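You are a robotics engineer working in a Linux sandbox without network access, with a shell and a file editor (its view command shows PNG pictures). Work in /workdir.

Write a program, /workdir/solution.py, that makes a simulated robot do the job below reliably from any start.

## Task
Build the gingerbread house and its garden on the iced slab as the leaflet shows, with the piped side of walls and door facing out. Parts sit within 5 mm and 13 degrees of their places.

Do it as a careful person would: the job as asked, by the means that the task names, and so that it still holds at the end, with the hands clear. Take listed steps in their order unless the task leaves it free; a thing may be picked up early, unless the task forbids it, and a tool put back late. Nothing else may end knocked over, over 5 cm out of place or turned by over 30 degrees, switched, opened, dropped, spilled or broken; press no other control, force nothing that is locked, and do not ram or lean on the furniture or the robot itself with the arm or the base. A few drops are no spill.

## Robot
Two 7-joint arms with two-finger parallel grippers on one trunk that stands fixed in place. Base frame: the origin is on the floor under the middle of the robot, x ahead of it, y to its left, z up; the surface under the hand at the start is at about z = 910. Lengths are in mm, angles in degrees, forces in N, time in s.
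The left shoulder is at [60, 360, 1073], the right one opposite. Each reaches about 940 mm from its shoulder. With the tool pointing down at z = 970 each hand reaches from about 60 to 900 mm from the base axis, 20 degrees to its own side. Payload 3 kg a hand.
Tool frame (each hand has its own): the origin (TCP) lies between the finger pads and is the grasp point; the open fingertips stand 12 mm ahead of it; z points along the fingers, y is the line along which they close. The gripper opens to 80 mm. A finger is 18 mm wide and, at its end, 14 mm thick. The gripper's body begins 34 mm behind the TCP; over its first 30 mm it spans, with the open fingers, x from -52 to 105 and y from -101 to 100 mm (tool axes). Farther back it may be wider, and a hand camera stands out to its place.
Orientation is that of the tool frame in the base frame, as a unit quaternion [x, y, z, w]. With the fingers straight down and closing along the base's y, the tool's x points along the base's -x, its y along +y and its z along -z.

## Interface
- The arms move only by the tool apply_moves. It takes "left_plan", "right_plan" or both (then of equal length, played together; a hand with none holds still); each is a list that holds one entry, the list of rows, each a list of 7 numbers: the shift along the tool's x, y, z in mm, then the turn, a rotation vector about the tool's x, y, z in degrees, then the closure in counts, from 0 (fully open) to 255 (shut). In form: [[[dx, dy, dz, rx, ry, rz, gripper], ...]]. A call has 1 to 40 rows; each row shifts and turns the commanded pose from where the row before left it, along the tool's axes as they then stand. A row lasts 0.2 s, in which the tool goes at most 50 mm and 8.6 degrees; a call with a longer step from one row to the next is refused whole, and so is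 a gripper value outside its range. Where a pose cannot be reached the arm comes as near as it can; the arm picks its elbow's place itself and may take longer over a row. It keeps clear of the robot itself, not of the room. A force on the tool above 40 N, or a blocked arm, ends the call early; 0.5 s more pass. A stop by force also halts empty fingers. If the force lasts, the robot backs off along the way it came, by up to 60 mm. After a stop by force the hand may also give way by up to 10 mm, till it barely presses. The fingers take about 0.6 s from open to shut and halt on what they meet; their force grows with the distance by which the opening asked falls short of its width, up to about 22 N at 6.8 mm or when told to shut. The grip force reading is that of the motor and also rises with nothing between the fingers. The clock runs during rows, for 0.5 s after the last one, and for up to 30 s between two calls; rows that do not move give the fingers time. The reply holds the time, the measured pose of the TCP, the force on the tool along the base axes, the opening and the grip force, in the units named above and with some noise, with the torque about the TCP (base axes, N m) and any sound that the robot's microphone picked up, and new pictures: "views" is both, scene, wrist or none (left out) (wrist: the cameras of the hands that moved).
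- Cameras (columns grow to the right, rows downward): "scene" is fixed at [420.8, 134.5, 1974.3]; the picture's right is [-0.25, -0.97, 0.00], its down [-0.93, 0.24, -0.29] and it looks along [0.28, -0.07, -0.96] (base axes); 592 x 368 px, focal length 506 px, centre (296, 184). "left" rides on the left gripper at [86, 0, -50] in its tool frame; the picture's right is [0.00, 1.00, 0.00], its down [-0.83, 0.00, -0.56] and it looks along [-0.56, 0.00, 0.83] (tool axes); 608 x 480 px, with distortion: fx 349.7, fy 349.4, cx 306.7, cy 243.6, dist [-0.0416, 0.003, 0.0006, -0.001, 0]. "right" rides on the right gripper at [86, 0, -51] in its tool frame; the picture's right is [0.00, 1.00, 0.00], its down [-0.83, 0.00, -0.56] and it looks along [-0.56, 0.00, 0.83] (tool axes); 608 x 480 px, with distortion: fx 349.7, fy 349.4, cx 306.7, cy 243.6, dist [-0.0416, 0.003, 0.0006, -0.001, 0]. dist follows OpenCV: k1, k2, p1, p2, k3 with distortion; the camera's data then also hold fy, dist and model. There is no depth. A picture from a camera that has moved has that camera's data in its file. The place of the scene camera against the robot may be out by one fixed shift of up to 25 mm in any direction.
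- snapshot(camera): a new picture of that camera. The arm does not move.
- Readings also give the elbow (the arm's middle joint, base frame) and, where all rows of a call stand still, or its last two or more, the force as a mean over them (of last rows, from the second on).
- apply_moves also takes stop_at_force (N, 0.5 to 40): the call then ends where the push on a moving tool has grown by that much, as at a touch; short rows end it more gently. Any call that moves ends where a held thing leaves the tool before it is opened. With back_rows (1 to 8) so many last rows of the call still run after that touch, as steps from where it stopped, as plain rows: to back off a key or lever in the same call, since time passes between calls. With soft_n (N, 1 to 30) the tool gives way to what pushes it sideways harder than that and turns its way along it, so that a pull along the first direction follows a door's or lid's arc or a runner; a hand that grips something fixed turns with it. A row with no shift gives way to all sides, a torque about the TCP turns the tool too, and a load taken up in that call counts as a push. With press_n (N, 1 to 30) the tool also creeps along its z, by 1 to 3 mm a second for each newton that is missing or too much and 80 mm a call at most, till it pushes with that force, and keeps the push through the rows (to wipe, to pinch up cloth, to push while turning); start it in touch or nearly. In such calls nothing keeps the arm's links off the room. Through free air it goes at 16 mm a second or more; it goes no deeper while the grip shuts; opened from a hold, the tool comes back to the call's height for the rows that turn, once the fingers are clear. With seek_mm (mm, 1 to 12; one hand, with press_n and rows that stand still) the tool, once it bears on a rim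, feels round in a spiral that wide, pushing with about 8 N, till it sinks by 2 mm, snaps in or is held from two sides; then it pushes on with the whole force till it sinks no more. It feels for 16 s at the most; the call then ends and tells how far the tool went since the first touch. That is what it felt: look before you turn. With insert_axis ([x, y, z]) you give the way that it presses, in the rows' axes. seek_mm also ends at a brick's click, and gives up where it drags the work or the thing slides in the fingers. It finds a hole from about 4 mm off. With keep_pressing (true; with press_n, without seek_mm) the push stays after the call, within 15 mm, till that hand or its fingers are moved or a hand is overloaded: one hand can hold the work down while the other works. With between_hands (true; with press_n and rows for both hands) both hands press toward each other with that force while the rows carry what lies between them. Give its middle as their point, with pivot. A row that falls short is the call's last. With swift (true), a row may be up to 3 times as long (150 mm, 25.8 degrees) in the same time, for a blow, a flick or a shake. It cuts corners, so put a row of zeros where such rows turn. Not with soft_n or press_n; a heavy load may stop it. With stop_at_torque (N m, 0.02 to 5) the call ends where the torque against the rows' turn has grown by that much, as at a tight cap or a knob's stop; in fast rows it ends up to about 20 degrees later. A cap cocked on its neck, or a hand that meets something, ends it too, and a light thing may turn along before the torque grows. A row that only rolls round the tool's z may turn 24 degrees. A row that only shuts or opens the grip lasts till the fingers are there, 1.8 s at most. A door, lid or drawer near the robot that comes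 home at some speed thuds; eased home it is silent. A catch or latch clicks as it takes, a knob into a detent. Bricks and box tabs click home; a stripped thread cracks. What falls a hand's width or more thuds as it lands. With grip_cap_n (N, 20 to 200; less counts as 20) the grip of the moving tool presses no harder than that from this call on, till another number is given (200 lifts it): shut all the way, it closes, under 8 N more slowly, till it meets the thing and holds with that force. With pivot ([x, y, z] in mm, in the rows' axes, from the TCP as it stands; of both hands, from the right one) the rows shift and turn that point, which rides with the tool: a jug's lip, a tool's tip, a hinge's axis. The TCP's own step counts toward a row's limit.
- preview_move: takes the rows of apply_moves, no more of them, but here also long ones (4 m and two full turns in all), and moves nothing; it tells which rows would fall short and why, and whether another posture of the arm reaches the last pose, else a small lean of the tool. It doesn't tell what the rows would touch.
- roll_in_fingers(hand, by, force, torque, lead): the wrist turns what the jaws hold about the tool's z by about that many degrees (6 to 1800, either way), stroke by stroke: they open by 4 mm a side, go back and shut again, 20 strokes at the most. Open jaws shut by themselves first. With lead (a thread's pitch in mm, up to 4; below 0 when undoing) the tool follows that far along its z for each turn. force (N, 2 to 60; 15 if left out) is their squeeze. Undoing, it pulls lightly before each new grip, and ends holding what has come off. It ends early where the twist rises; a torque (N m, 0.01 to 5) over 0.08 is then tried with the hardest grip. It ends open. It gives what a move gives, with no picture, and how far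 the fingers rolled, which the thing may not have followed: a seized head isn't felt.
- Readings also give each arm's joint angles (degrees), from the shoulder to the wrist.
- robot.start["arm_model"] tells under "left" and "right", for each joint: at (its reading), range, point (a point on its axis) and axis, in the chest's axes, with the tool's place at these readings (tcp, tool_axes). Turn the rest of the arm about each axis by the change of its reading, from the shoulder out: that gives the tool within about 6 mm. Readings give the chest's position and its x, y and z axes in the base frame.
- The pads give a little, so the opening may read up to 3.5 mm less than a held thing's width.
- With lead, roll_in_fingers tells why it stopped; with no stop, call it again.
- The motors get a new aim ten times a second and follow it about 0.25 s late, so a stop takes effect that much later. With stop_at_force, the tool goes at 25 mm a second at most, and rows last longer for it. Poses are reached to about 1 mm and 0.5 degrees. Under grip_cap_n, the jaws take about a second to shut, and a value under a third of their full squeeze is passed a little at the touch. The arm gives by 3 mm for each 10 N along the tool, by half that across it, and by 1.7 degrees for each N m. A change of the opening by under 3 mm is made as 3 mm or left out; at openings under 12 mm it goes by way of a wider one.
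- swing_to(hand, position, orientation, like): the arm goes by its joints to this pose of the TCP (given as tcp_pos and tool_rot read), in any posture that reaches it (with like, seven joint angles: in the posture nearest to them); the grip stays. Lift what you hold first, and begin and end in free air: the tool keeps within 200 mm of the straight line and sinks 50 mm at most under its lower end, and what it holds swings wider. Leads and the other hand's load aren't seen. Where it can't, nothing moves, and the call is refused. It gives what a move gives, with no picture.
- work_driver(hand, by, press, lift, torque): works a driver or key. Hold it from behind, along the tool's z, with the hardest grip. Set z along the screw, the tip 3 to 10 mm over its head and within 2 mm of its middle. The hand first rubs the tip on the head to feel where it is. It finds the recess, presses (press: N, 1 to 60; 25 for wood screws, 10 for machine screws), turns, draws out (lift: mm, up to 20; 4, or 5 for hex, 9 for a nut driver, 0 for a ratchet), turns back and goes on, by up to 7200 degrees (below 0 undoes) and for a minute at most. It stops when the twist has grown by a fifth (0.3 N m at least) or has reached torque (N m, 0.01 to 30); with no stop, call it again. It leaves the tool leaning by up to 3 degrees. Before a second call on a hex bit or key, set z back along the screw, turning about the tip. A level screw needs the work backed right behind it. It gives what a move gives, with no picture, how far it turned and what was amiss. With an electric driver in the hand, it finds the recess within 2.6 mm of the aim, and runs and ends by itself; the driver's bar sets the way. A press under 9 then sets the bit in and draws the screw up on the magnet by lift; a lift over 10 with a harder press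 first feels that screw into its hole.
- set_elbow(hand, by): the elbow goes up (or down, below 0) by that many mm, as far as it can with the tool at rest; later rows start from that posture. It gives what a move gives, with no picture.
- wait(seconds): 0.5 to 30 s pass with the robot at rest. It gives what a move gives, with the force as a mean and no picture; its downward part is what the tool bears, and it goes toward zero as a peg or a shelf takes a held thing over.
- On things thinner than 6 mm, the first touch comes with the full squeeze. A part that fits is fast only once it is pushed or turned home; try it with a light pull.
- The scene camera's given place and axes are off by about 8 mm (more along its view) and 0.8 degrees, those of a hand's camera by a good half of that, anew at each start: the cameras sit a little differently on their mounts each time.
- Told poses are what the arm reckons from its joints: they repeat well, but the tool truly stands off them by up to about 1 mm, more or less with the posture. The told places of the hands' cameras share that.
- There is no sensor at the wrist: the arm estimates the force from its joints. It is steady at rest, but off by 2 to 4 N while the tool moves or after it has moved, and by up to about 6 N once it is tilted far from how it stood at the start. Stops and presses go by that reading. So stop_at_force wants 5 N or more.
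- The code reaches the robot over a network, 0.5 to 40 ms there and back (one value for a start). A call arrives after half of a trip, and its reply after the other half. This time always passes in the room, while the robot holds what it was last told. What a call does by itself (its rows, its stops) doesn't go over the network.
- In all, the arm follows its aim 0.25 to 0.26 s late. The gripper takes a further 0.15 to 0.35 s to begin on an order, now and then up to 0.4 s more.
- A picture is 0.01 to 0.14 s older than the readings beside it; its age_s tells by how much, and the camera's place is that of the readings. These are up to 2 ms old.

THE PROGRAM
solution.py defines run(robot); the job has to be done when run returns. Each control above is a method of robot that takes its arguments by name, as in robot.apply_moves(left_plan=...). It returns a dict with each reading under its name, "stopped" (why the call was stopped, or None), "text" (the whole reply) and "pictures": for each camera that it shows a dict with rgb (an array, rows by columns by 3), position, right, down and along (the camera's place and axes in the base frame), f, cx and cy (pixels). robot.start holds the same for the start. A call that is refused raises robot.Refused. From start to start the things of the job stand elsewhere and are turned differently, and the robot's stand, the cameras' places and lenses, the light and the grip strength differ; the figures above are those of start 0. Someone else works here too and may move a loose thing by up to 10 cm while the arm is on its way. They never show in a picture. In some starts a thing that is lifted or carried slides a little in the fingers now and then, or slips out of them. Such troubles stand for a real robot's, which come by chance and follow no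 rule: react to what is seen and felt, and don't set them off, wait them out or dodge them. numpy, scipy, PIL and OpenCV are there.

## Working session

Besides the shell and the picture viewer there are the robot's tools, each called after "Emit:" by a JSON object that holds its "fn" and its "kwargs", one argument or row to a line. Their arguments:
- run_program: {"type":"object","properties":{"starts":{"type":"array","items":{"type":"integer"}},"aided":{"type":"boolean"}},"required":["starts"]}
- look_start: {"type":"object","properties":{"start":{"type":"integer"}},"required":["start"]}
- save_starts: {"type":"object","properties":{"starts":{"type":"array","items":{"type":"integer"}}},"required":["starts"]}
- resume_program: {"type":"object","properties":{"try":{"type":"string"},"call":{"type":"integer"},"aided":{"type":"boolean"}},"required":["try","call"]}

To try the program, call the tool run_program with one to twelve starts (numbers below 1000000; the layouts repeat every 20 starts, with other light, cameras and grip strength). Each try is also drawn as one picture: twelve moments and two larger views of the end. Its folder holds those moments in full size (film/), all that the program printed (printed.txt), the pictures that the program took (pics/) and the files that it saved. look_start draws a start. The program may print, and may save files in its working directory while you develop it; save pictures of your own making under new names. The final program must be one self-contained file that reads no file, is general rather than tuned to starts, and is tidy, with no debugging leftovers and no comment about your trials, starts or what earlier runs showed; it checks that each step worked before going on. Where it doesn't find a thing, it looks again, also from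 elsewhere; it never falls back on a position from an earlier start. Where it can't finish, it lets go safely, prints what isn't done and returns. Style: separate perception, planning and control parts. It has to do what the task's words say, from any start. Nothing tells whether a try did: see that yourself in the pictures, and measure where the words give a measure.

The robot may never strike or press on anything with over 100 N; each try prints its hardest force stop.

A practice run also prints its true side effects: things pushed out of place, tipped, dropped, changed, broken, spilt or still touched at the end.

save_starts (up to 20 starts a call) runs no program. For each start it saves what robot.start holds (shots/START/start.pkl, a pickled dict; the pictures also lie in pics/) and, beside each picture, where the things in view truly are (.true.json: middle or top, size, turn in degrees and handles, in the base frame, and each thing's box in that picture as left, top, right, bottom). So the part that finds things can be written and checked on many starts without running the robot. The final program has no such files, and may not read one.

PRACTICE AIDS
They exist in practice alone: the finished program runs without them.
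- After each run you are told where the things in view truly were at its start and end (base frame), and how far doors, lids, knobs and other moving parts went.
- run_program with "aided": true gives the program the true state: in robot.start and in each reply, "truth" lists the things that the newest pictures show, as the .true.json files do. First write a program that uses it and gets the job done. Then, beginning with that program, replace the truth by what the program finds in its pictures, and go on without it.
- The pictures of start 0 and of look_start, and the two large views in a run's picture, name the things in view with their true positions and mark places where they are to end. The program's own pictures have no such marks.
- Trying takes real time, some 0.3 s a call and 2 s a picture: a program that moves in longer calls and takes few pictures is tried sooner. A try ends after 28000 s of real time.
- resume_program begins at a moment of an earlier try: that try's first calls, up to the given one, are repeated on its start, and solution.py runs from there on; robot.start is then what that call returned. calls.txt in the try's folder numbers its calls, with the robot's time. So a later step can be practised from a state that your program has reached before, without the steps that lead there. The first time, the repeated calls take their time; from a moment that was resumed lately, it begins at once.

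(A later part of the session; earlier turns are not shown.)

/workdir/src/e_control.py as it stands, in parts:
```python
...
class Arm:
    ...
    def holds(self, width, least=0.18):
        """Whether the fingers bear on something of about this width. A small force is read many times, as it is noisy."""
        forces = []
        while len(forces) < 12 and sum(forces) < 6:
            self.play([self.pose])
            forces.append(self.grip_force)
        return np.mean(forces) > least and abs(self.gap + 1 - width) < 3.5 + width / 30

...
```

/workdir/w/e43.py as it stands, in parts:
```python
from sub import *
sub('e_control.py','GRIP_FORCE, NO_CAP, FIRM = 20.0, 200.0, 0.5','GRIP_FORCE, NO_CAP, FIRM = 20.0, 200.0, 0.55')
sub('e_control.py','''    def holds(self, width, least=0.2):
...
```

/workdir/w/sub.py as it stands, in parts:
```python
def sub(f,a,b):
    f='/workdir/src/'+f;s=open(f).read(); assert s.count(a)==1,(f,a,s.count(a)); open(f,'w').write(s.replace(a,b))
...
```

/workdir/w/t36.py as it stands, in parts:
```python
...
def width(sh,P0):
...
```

```bash
cd /workdir; cat src/d_planning.py
```

```text
# --------------------------------------------------------------------------------------------
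# Planning: reach, clearance, routes, viewpoints and grasps
# --------------------------------------------------------------------------------------------

DOWN = turn(y=180)
STANDOFF = 60.0
FULL_REACH = 712.0
UPPER_ARM, FOREARM, WRIST_OFFSET, WRIST_TO_TCP = 326.6, 392.8, 88.0, 207.0
HAND_BALLS = np.array([(0, y, -70, 45) for y in (-68, -23, 23, 68)]
                      + [(88, 0, -70, 32), (0, 0, -15, 45), (0, 0, -140, 55), (0, 0, -215, 62)], float)
SHUT_TIP = box((-9, 9), (-14, 14), (FINGERTIP,))
PUSH_PLAY = 4.0
UNDERSIDE = unit(box((-1, 0, 1), (-1, 0, 1), (-1,)))


class Posture:
    """How an arm stands, elbow up, for each of a stack of tool poses.

    Its slack tells how far the wrist is from flipping over, which it does where the tool tilts up
    past the forearm's line.
    """

    def __init__(self, shoulder, poses):
        self.poses = poses = np.reshape(poses, (-1, 4, 4))
        axis = poses[:, :3, 2]
        forearm = unit(poses[:, :3, 3] - WRIST_TO_TCP * axis - shoulder)
        for _ in range(4):
            outwards = unit(forearm - axis * dot(forearm, axis))
            wrist = poses[:, :3, 3] - WRIST_TO_TCP * axis - WRIST_OFFSET * outwards
            along, span = unit(wrist - shoulder), np.linalg.norm(wrist - shoulder, axis=1, keepdims=True)
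            above, length = unit(UP - along * along[:, 2:]), np.clip(span, 200, UPPER_ARM + FOREARM - 1)
            ahead = (UPPER_ARM ** 2 - FOREARM ** 2 + length ** 2) / (2 * length)
            rise = np.sqrt(UPPER_ARM ** 2 - ahead ** 2)
            slope = np.arctan2(rise, length - ahead) + np.radians(12.1)
            forearm = along * np.cos(slope) - above * np.sin(slope)
        elbow = shoulder + ahead * along + rise * above
        self.reach, self.bend = span[:, 0], angle_between(forearm, axis) * np.sign(dot(forearm, outwards)[:, 0])
        self.swivel = angle_between(np.cross(forearm, axis), np.cross(above, along))
        self.slack = self.bend * np.clip((135 - self.swivel) / 45, 0.2, 1.4)
        roll = np.degrees(np.arctan2(dot(outwards, poses[:, :3, 1]), -dot(outwards, poses[:, :3, 0])))[:, 0]
        self.roll = (225 - np.sign(shoulder[1]) * roll) % 360 - 225
        self.links = np.stack([elbow + (wrist - elbow) * share for share in np.linspace(0, 1, 6)], 1)

    @property
    def strain(self):
        """Zero for an easy pose, growing towards the joints' ends, and infinite beyond them."""
        shares = np.array([(self.reach - 680) / (FULL_REACH - 680), (400 - self.reach) / 100, (48 - self.slack) / 32,
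                           (self.bend - 140) / 25, (self.swivel - 60) / 50, (np.abs(self.roll + 45) - 120) / 35])
        return np.where(shares.max(0) > 1, np.inf, 2 * (np.maximum(shares, 0) ** 2).sum(0))

    @property
    def underside(self):
        return np.concatenate([self.links[:, k, None] + 70 * UNDERSIDE for k in (3, 4, 5)], 1)

    def balls(self):
        """Centres and radii of balls that cover the arm."""
        centres = np.concatenate([self.links, apply(self.poses, HAND_BALLS[:, :3])], 1)
        return centres, np.r_[np.full(self.links.shape[1], 75), HAND_BALLS[:, 3]]

    def room_from(self, other):
        """For each pose, the distance to the nearest part of another arm's postures."""
        (mine, radii), (theirs, _) = self.balls(), other.balls()
        distances = np.linalg.norm(mine[:, None, :, None] - theirs[None, :, None], axis=-1)
        return (distances - radii[:, None] - radii).min((1, 2, 3))

    def forearm_room(self, other):
        """For each pose, the forearm's distance from another arm in its pose of the same index."""
        theirs, radii = other.balls()
        return (np.linalg.norm(self.links[:, :, None] - theirs[:, None], axis=-1) - 75 - radii).min((1, 2))


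class HeightMap:
    """The heights that a travelling hand has to stay above: the things' tops with a margin."""

    CELL, CORNER, SIZE = 4.0, np.array([0.0, -900.0]), (350, 450)

    def __init__(self, things, margin, lowest):
        tops = np.full(self.SIZE, -np.inf, np.float32)
        for thing in things:
            points = apply(thing.pose, thing.shape.cloud)
            np.maximum.at(tops, self.cells(points), points[:, 2])
        width = 2 * round(margin / self.CELL) + 1
        grown = cv2.dilate(tops, cv2.getStructuringElement(cv2.MORPH_ELLIPSE, (width, width)))
        self.heights = np.maximum(grown + margin, lowest)

    def cells(self, points):
        cells = np.clip(((points[..., :2] - self.CORNER) / self.CELL).astype(int), 0, np.subtract(self.SIZE, 1))
        return cells[..., 0], cells[..., 1]

    def lift(self, posture, points):
        """How far each pose has to rise for the arm, and points that ride on the tool, to be clear."""
        points = np.concatenate([apply(posture.poses, points), posture.underside], 1)
        return np.maximum((self.heights[self.cells(points)] - points[..., 2]).max(1), 0)


def hand_points(gap):
    cloud = hand_shape(10 * int(np.ceil(gap / 10))).cloud
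    return cloud[cloud[:, 2] > -112]


def stride(a, b):
    """The length of a move, with a degree counted as five millimetres."""
    step = untwist(inverse(a) @ b)
    return max(np.linalg.norm(step[:3]), 5 * np.linalg.norm(step[3:]))


def blend(a, b, share):
    return a @ twist(share * untwist(inverse(a) @ b))


def righted(pose, share):
    """A tool's pose with a share of its tilt taken out."""
    return about(pose[:3, 3], twist(share * untwist(aligning(pose[:3, 2], -UP)))) @ pose


def glide(shoulder, start, end):
    """Close poses from start to end in a straight line.

    The tool rolls the way that the wrist can follow, and rights itself meanwhile as far as it takes
    to keep the wrist from flipping.
    """
    tilt = aligning(start[:3, 2], end[:3, 2])
    roll = untwist(inverse(tilt @ start) @ end)[5]
    wanted, options = min(Posture(shoulder, [start, end]).slack.min() - 1, 35), []
    for righting, way in itertools.product((0, 0.3, 0.6, 1), (roll, roll - np.copysign(360, roll))):
        shares = np.linspace(0, 1, int(max(stride(start, end), 5 * abs(way)) / 12) + 2)
        turns = [twist(share * untwist(tilt)) @ start @ turn(z=share * way) for share in shares]
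        path = np.array([righted(placed_at((start + share * (end - start))[:3, 3], turned),
                                 righting * np.sin(np.pi * share)) for share, turned in zip(shares, turns)])
        posture = Posture(shoulder, path)
        past_stop = np.abs(np.diff(posture.roll)).max() > 180
        options.append((max(wanted - posture.slack.min(), 0) + 100 * past_stop, path))
        if not options[-1][0]:
            break
    return min(options, key=lambda option: option[0])[1]


def eased(shoulder, path):
    """The path with the tool leaning outwards wherever the arm would not reach otherwise."""
    path = path.copy()
    for _ in range(40):
        for k in np.nonzero(Posture(shoulder, path).reach > FULL_REACH + 1)[0]:
            axis = unit(np.cross(path[k, :3, 3] - shoulder, UP))
            path[k] = about(path[k, :3, 3], turn(*axis)) @ path[k]
    return path


def route(shoulder, start, end, points, heights):
    """A path that rises as far as needed, crosses over all that is in the way, and comes down."""
    path = glide(shoulder, start, end)
    for _ in range(3):
        levels = path[:, 2, 3] + heights.lift(Posture(shoulder, eased(shoulder, path)), points)
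        path[:, 2, 3] = np.minimum(np.maximum.accumulate(levels), np.maximum.accumulate(levels[::-1])[::-1])
        steps = np.arange(len(path))
        path[:, 2, 3] = (path[:, 2, 3] - 12 * np.abs(steps[:, None] - steps)).max(1)
    rise, descent = glide(shoulder, start, path[0]), glide(shoulder, path[-1], end)
    return np.concatenate([[start], eased(shoulder, np.concatenate([rise[1:-1], path, descent[1:-1]])), [end]])


class Viewpoints:
    """The poses from which an arm's camera can look at a point, clear of the scene and the other arm."""

    def __init__(self, shoulder, point, distances, heights, other=None):
        grid = np.array(list(itertools.product(range(-180, 180, 15), range(25, 100, 10), distances, (0, -14, 14))))
        azimuth, depression = np.radians(grid[:, :2].T)
        sights = np.c_[np.cos(depression) * np.cos(azimuth), np.cos(depression) * np.sin(azimuth), -np.sin(depression)]
        eyes = point - grid[:, 2:3] * sights
        poses = np.tile(np.eye(4), (len(grid), 1, 1))
        poses[:, :3, :3] = Rotation.from_euler("ZY", np.c_[grid[:, 0], 124 + grid[:, 1] + grid[:, 3]], True).as_matrix()
        poses[:, :3, 3] = eyes - poses[:, :3, :3] @ CAMERA_IN_TOOL[:3, 3]
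        costs = Posture(shoulder, poses).strain + np.abs(grid[:, 3]) / 20
        keep = np.nonzero(np.isfinite(costs))[0]
        posture = Posture(shoulder, poses[keep])
        free = heights.lift(posture, hand_points(80)[::3]) <= 0
        keep = keep[free if other is None else free & (posture.room_from(other) > 35)]
        self.point, self.poses, self.eyes, self.costs = point, poses[keep], eyes[keep], costs[keep]

    def nearest(self, azimuth, depression):
        """The pose that looks most nearly in the given direction."""
        wish = apply(turn(z=azimuth) @ turn(y=depression), (1, 0, 0))
        askew = (np.degrees(np.arctan2(-self.poses[:, 0, 1], self.poses[:, 1, 1])) - azimuth + 180) % 360 - 180
        return self.poses[np.argmin(self.costs + angle_between(self.point - self.eyes, wish) / 6 + np.abs(askew) / 30)]

    def best_for(self, sights, start):
        """The pose whose pictures tell most about a thing's pose.

        Each sight gives the thing at one of its stations, the other things, and another eye that sees it there.
        """
        known = [np.diag(np.array([5, 5, 5, 8, 8, 8]) ** -2.0) + information(*sight) for sight in sights]
        costs = self.costs + np.array([stride(start, pose) for pose in self.poses]) / 500
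        lever = np.r_[1, 1, 1, np.full(3, np.radians(sights[0][0].shape.radius))] ** 2
        tried = []
        for k in np.argsort(costs):
            if len(tried) < 30 and all(np.linalg.norm(self.eyes[k] - self.eyes[j]) > 70 for _, j in tried):
                doubts = [np.diag(inverse(before + information(thing, others, self.eyes[k]))) @ lever
                          for before, (thing, others, _) in zip(known, sights)]
                tried.append((3 * np.log(doubts).mean() + costs[k], k))
        return self.poses[min(tried)[1]]


def information(thing, others, eye):
    """The normal matrix that a picture from eye would add to the fit of a thing's pose."""
    total = np.zeros((6, 6))
    for colour in thing.colours:
        local, across = outline(thing, colour, others, eye)
        pull = across / dot(across, across)
        slopes = np.c_[pull, np.radians(np.cross(local - thing.shape.middle, pull))]
        total += slopes.T @ slopes
    return total


class Surroundings:
    """The things near some poses of a part, for exact checks of a hand's clearance."""

    def __init__(self, world, part, poses):
        things, middles, backdrop = world.scene(part), apply(poses, [part.shape.middle]), world.backdrop
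        near = [thing for thing in things
                if np.linalg.norm(thing.middle - middles, axis=-1).min() < thing.shape.radius + 170]
        self.trays = [(inverse(thing.pose), thing.shape) for thing in near if not isinstance(thing, Part)]
        self.edges, self.points = (
            np.vstack([np.zeros((0, 3))] + [apply(thing.pose, thing.shape.cloud if of_parts else thing.shape.edges[0])
                                            for thing in near if isinstance(thing, Part) == of_parts])
            for of_parts in (False, True))
        self.backdrop, self.heights = backdrop, HeightMap(things, 10, TABLE + 20)

    def room(self, pose, gap):
        """The hand's distance from the surroundings, up to 8 mm; that from table and trays counts double."""
        corners = apply(pose, hand_shape(gap).corners)
        low = corners[corners[:, 2] < TABLE + 32]
        room = 2 * min([corners[:, 2].min() - TABLE]
                       + [shape.distance(apply(back, low)).min() for back, shape in self.trays if len(low)])
        if room > 1:
            room = min(room, hand_room(pose, gap, self.points))
        return min(room, 2 * hand_room(pose, gap, self.edges)) if room > 1 else room

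    def hindrance(self, shoulder, tools):
        """For each tool pose, the cost of the arm's strain and of its nearness to the scene and the leaflet."""
        posture = Posture(shoulder, tools)
        corners = apply(inverse(self.backdrop.pose) @ tools, hand_shape(40).corners)
        depths = -self.backdrop.shape.distance(corners.reshape(-1, 3)).reshape(len(tools), -1).min(1)
        costs = np.maximum(posture.strain, Posture(shoulder, shift(z=20) @ tools).strain) + np.maximum(depths, 0) / 10
        return np.where(self.heights.lift(posture, np.zeros((0, 3))) > 0, np.inf, costs)


def hand_room(pose, gap, points):
    """The hand's distance from points, counted up to 8 mm."""
    local = pose[:3, :3].T @ (points - pose[:3, 3]).T
    x, y, z = np.abs(local[0]), np.abs(local[1]), local[2]
    near = ((z < -26) & (((x < 31) & (y < 110)) | ((y < 27) & (x < 115)))) | ((z < 20) & (x < 19) & (y < gap / 2 + 34))
    return hand_shape(gap).distance(local.T[near]).min(initial=8.0) if near.any() else 8.0


@dataclass
class Hold:
    """An arm's grip on a part at some pose, and the opening with which the fingers come or go."""
    cost: float
    arm: object
    grip: Grip
    part: np.ndarray
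    gap: int

    @property
    def tool(self):
        return self.part @ self.grip.pose


class Station:
    """One end of a part's way: the poses that it may have there, each with a cost.

    Where it is picked up, it may be lying otherwise till the fingers shut.
    """

    def __init__(self, world, part, poses, costs, lying=None):
        self.part, self.poses, self.costs, self.lying = part, poses, costs, lying
        self.around = Surroundings(world, part, poses)

    @functools.cache
    def arm_costs(self, arm, grip):
        """Each pose's cost with an arm and a grip: higher on the other arm's side, and where a hand was blocked."""
        tools, across = self.poses @ grip.pose, np.maximum(-self.poses[:, 1, 3] * np.sign(arm.shoulder[1]), 0) / 100
        blocked = sum(np.abs((tools - tool) * (60, 60, 60, 1)).max((1, 2)) < 20 for tool in self.part.blocked_tools)
        return self.around.hindrance(arm.shoulder, tools) + self.costs + across + 4 * blocked

    def best_hold(self, arm, grip, limit):
        """The hold with this arm and grip that is easiest and has most room, if one costs less than limit."""
        best, costs = None, self.arm_costs(arm, grip)
        for k in np.argsort(costs):
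            if not costs[k] < limit:
                break
            tool = self.poses[k] @ grip.pose
            own_points = apply(self.poses[k] if self.lying is None else self.lying, self.part.shape.cloud)
< truncated lines 292-325 >
...ol(towards @ down > 0.6):
            cost += 3 * part.failed_widths.count(span.width)
            grips += [Grip(shift(*depth * towards) @ grip.pose @ tip_towards(grip.pose, towards), grip.width, grip.cost)
                      for grip in pinches(span.closing, span.width, [span.middle], tilts, cost=cost, towards=towards)]
    return grips


def source_of(world, part):
    """Where a part is picked up. A lying rod swings into line as the fingers shut."""
    poses = level(part.kind, part.pose) @ part.kind.symmetries
    swings = (0, -12, 12, -24, 24) if part.kind is WAFERS else (0,)
    return Station(world, part, np.concatenate([about(part.middle, turn(z=swing)) @ poses for swing in swings]),
                   np.repeat(np.abs(swings) / 4, len(poses)), part.pose)


def plan_transfer(arms, grips, source, target, limit=24.0):
    """The holds, at pick and put, with which one hand most easily takes a part from a source to a target."""
    options = [(grip.cost + source.arm_costs(arm, grip).min() + target.arm_costs(arm, grip).min(), arm, grip)
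               for arm, grip in itertools.product(arms, grips)]
    best = None
    for bound, arm, grip in sorted(options, key=lambda option: option[0]):
        if bound >= limit:
            break
        pick = source.best_hold(arm, grip, limit - grip.cost - target.arm_costs(arm, grip).min())
        put = pick and target.best_hold(arm, grip, limit - grip.cost - pick.cost)
        if put:
            best, limit = [pick, put], grip.cost + pick.cost + put.cost - 0.3
    return best


@functools.cache
def room_between_hands(giving, taking):
    """How near two hands on one part come to each other while one arrives and the other leaves."""
    points, other = hand_points(giving.width + 18)[::3], hand_shape(min(80, round(taking.width + 18)))
    return min(other.distance(apply(inverse(taking.pose @ shift(z=-come)) @ giving.pose @ shift(z=-go), points)).min()
               for come, go in ((0, 0), (30, 0), (STANDOFF, 0), (0, 30), (0, STANDOFF)))


def meeting(part, pick, put, spot, heights):
    """The cost and the part's pose for passing it from one hand to the other above a spot."""
    poses = ANY_TURNS @ shift(*-part.shape.middle)
    poses[:, :3, 3] += spot
    slants = np.array([angle_between((poses @ hold.grip.pose)[:, :3, 2], -UP) for hold in (pick, put)])
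    poses, costs = poses[slants.max(0) < 110], ((slants / 60) ** 2).sum(0)[slants.max(0) < 110]
    if not len(poses):
        return np.inf, None

    def postures(back):
        return [Posture(hold.arm.shoulder, poses @ hold.grip.pose @ shift(z=-back)) for hold in (pick, put)]

    poses[:, 2, 3] += np.max([heights.lift(posture, hand_shape(80).corners)
                              for posture in postures(0) + postures(2 * STANDOFF)], 0)
    for giver, taker in (postures(0), postures(2 * STANDOFF)):
        room = np.minimum(giver.forearm_room(taker), taker.forearm_room(giver))
        costs = costs + (giver.strain + taker.strain) / 2 + np.maximum(60 - room, 0) / 10
    return costs.min(), poses[costs.argmin()]


def plan_handover(arms, grips, source, target, spot, heights, limit=36.0):
    """The holds with which one hand picks a part up and gives it above a spot, and the other takes and puts it."""
    picks, puts = ([hold for arm in arms for grip in choice if (hold := station.best_hold(arm, grip, 16))]
                   for station, choice in ((source, grips), (target, source.part.kind.grips)))
    pairs = [(pick.grip.cost + pick.cost + 2 * (put.grip.cost + put.cost), pick, put)
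             for pick, put in itertools.product(picks, puts) if pick.arm is not put.arm]
    best = None
    for bound, pick, put in sorted(pairs, key=lambda pair: pair[0])[:600]:
        room = room_between_hands(pick.grip, put.grip) if bound < limit else 0
        if room > 5 and bound + 40 / room < limit:
            cost, pose = meeting(source.part, pick, put, spot, heights)
            if bound + 40 / room + cost < limit:
                give, take = (Hold(cost, hold.arm, hold.grip, pose, min(80, round(hold.grip.width + 18)))
                              for hold in (pick, put))
                best, limit = [pick, give, take, put], bound + 40 / room + cost - 0.5
    return best


def seat_of(world, part):
    """Where a part may be let go in or just over its seat."""
    seats, lifts = world.slab.pose @ part.seat @ part.kind.symmetries, (0, 2, 4, 6)
    return Station(world, part, np.concatenate([shift(z=lift) @ seats for lift in lifts]), np.repeat(lifts, len(seats)))


def settled(part, pose, trays):
    """A part's pose after it has sunk straight onto the tray or the table under its middle."""
    above = np.r_[apply(pose, part.shape.middle)[:2], TABLE + 100]
    surface = max(above[2] - cast(trays, above, above - UP[None])[0][0], TABLE)
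    return shift(z=surface - apply(pose, part.shape.corners)[:, 2].min()) @ pose


def clearance(part, pose, things):
    """The least distance of a part at a pose from things, leaving out what it merely rests on."""
    points = apply(shift(z=3) @ pose, part.shape.cloud)
    near = [thing for thing in things
            if np.linalg.norm(thing.middle - points[0]) < thing.shape.radius + 2 * part.shape.radius + 15]
    return min((thing.shape.distance(apply(inverse(thing.pose), points)).min() for thing in near), default=15)


def in_slabs_way(world, points, margin=0.0):
    """Whether any of the points lies on the slab or where it may be drawn to."""
    points = apply(inverse(world.slab.pose), points)[..., :2]
    return (np.abs(points - (-105, 0)) < np.add((225, 170), margin)).all(-1).any()


def onward_costs(arms, world, part, poses):
    """For poses that differ only in place and heading, how hard one arm would find the way on to the part's seat."""
    poses = poses @ inverse(poses[0]) @ level(part.kind, poses[0])
    source, target = Station(world, part, poses, 0), seat_of(world, part)
    costs = [grip.cost + source.arm_costs(arm, grip) + target.arm_costs(arm, grip).min()
             for arm, grip in itertools.product(arms, all_grips(part, poses[0]))
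             if target.arm_costs(arm, grip).min() < 12]
    return np.min([np.full(len(poses), 20), *costs], 0)


def parking_for(arms, world, part, rest, beside_slab=False):
    """Where a part may be let go lying in a given way: on a free spot of the board or near the table's front.

    A gumdrop may lean a little, since it then drops onto its foot.
    """
    others = [thing for thing in world.scene(part) if thing is not world.board]
    points = np.vstack([apply(thing.pose, thing.shape.cloud) for thing in others])
    zones = [apply(world.board.pose, box(range(-88, -57, 10), range(25, 160, 10), (0,)))] * int(part.shape.radius < 60)
    zones += [box((430,), range(y, y + 200, 20), (TABLE,)) for y in ((-320, 140) if beside_slab else (-200, 20))]
    leans = (0, 10, 20, 30) if part.kind in GUMDROP_KINDS.values() else (0,)
    lies_so = level(part.kind, part.pose)[2] @ level(part.kind, rest)[2] > 0.95
    goals, costs = [], []
    for spots in zones:
        spot = max(spots, key=lambda spot: np.linalg.norm((points - spot)[:, :2], axis=1).min())
        futile = lies_so and np.linalg.norm((part.middle - spot)[:2]) < 20
        for yaw, lean in itertools.product(range(0, 360, 15), leans):
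            goal = placed_at(spot, turn(z=yaw) @ turn(y=-lean) @ rest) @ shift(*-part.shape.middle)
            goals.append(shift(z=1) @ settled(part, goal, [world.board]))
            in_the_way = beside_slab and in_slabs_way(world, apply(goal, part.shape.corners), 10)
            costs.append((lean / 15) ** 2 + 8 * futile + max(12 - clearance(part, goals[-1], others), 0)
                         + max(3 - clearance(part, goals[-1], [world.board]), 0) * 5 + 100 * in_the_way)
    onward = np.repeat(onward_costs(arms, world, part, np.array(goals[::len(leans)])), len(leans))
    return Station(world, part, np.array(goals), costs + (onward - onward.min()) / 2)


def openness(arms, part, pose, obstacles):
    """How well a part lies for being taken, in mm: with room from what stands higher, and within easy reach."""
    points = apply(pose, part.shape.cloud)
    room = KDTree(obstacles[obstacles[:, 2] > points[:, 2].min() + 3, :2]).query(points[:, :2])[0].min()
    reach = min(np.linalg.norm(points.mean(0) - arm.shoulder) for arm in arms)
    return min(room, 70) - max(reach - 640, 0) / 3


def outlying(point):
    """Below 1 well within the table and the arms' reach, and growing outwards."""
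    return (np.abs(point[:2] - (650, 0)) / (230, 420)).max()


def drag_moves(arms, world, part):
    """The level moves that bring a part into the open, over known table and past other things, best first."""
    others, trays = world.scene(part), world.trays
    obstacles = np.vstack([apply(thing.pose, thing.shape.cloud) for thing in others])
    least, before = min(clearance(part, part.pose, others), 2) - 1.5, openness(arms, part, part.pose, obstacles)
    ups = [pose[:3, :3] @ rest[2, :3] for pose in part.pose @ part.kind.symmetries for rest in part.kind.rests]
    flat = about(part.middle, aligning(max(ups, key=lambda up: up[2]), UP)) @ part.pose
    options = []
    for way in np.vstack([(tray.pose @ spins(24 if tray is world.slab else 4))[:, :3, 0] for tray in trays]):
        for length in range(10, 261, 10):
            end = settled(part, shift(*length * way) @ flat, trays)
            blocked = clearance(part, shift(*length * way) @ part.pose, others) < least
            if blocked or outlying(apply(end, part.shape.middle)) > max(outlying(part.middle), 1):
                break
            gain = openness(arms, part, end, obstacles) - before
            options += [(length / 8 - gain, length * way)] * bool(gain > 5)
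    return [move for _, move in sorted(options, key=lambda option: option[0])]


def plan_stroke(arms, world, part, tools, move):
    """The arm, the tool pose (of the given ones) and the move with which shut fingertips come down and go along."""
    around = Surroundings(world, part, np.array([part.pose, shift(*move) @ part.pose]))
    costs = np.array([around.hindrance(arm.shoulder, tools) + around.hindrance(arm.shoulder, shift(*move) @ tools)
                      for arm in arms]) + np.arange(len(tools)) / 50
    steps = [*np.linspace(0, 1, 6)[:, None] * move, 30 * UP, 60 * UP, move + 30 * UP]
    for a, t in zip(*np.unravel_index(np.argsort(costs, None), costs.shape)):
        if costs[a, t] < 20 and all(around.room(shift(*step) @ tools[t], 0) > 3 for step in steps):
            return arms[a], tools[t], move
    return None


def pushing_tools(part, way):
    """Tool poses with the shut fingertips just behind a part that is to go a way, low and upright ones first."""
    frame = shift(*part.middle) @ turn(z=heading(way))
    cloud, tools = apply(inverse(frame) @ part.pose, part.shape.cloud), []
    low, high = cloud[:, 2].min(), cloud[:, 2].max()
    leans = ((0, 0), (0, 15), (15, 0), (-15, 0), (0, -10), (0, 30), (30, 0), (-30, 0))
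    for height, lean, spin in itertools.product(np.arange(low + 2, high - 4, 6), leans, spins(4)):
        orientation = turn(*lean) @ DOWN @ spin
        tip, back = apply(orientation, SHUT_TIP), -orientation[:3, 2]
        beside = cloud[cloud[:, 2] > height - 1]
        beside = beside - np.outer(beside[:, 2] - height, back / back[2])
        if ((np.abs(beside[:, 1]) < 8) & (beside[:, 2] > height + 3)).sum() > 10:
            rear = beside[np.abs(beside[:, 1]) < 17, 0].min() - PUSH_PLAY
            place = shift(rear - tip[:, 0].max(), -tip[:, 1].mean(), height - tip[:, 2].min())
            tools.append(frame @ place @ orientation)
    return np.array(tools)


def dragging_tools(part):
    """Tool poses with the shut fingertips on top of a part."""
    cloud = apply(part.pose, part.shape.cloud)
    spots = (part.middle + box(*[np.array([0, -0.4, 0.4]) * part.shape.radius] * 2, (0,)))[:, :2]
    under = [cloud[np.linalg.norm(cloud[:, :2] - spot, axis=1) < 5] for spot in spots]
    tops = [np.r_[points[:, :2].mean(0), points[:, 2].max()] for points in under if len(points) > 3]
    return np.array([shift(*top) @ spin @ lean @ tip_towards(lean, -UP) for top in tops
                     for lean in (turn(y=180), turn(y=200), turn(y=160), turn(y=220)) for spin in spins(12)])


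def plan_shove(arms, world, part):
    """The stroke that brings a part into the open, and how deep the fingertips bear on it.

    They push it from behind if there is room for them, and else drag it from above.
    """
    moves, on_top = drag_moves(arms, world, part)[:60], dragging_tools(part)
    pushes = ((pushing_tools(part, unit(move)), move + PUSH_PLAY * unit(move), 0) for move in moves)
    drags = ((on_top, move, 1.2 if part.kind.squeeze else 3) for move in moves[:30])
    for tools, move, depth in itertools.chain(pushes, drags):
        stroke = len(tools) and plan_stroke(arms, world, part, tools, move)
        if stroke:
            return *stroke, depth
    return None


def plan_nudge(arms, world, part):
    """The stroke that pushes a part, which leans in its slot, back onto its foot."""
    top = 0.8 * part.shape.corners[:, 2].max() * UP
    move = (apply(world.slab.pose @ part.seat, top) - apply(part.pose, top)) * (1, 1, 0)
    way = unit(move)
    start = apply(part.pose, top) - 100 * way
    start += (min(cast([part], start, start + way[None])[0][0], 100) - 9) * way
    leans = [turn(z=heading(way)) @ turn(y=tilt) @ spin for tilt in range(160, 119, -10) for spin in spins(2)]
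    tools = np.array([shift(*start + aside * np.cross(way, UP)) @ lean @ tip_towards(lean, way)
                      for aside in (0, -8, 8) for lean in leans])
    return plan_stroke(arms, world, part, tools, move + 7.5 * way)


def footprint_room(tray, others, move):
    """The least distance from other things that a tray keeps while it slides by a level move."""
    points = np.vstack([apply(thing.pose, thing.shape.cloud) for thing in others])
    points = apply(inverse(tray.pose), points[points[:, 2] < TABLE + 25])
    low, high = tray.shape.corners.min(0)[:2], tray.shape.corners.max(0)[:2]
    steps = np.linspace(0, 1, 12)[:, None, None] * (move @ tray.pose[:3, :3])[:2]
    return np.maximum(low - points[:, :2] + steps, points[:, :2] - steps - high).max(2).min()


def plan_draw(tray, shoulder, point, reach, others):
    """The shortest slide of a tray, clear of other things, that brings a point on it within reach of a shoulder."""
    moves = box(range(0, -241, -8), range(-32, 33, 8), (0,))
    excess = np.linalg.norm((apply(tray.pose, point) + moves - shoulder)[:, :2], axis=1) - reach
    costs = np.linalg.norm(moves * [1, 1.5, 1], axis=1) + 20 * np.maximum(excess, 0)
    wanted = min(footprint_room(tray, others, np.zeros(3)), 8)
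    return moves[min(np.argsort(costs)[:100],
                     key=lambda k: costs[k] + 15 * max(wanted - footprint_room(tray, others, moves[k]), 0))]
```

```bash
cd /workdir/w; cat > e44.py <<'EOF'
from sub import *
sub('e_control.py','"""Whether the fingers bear on something of about this width. A small force is read many times, as it is noisy."""','"""Whether the fingers bear on something of about this width. A small force is averaged for longer."""')
EOF
python e44.py; awk 'length>120' ../src/*.py; ./build.sh dbg nat; df -h /workdir | tail -1
```

```text
2643 solution.py
/dev/vda        252G   15G   67G  18% /
```

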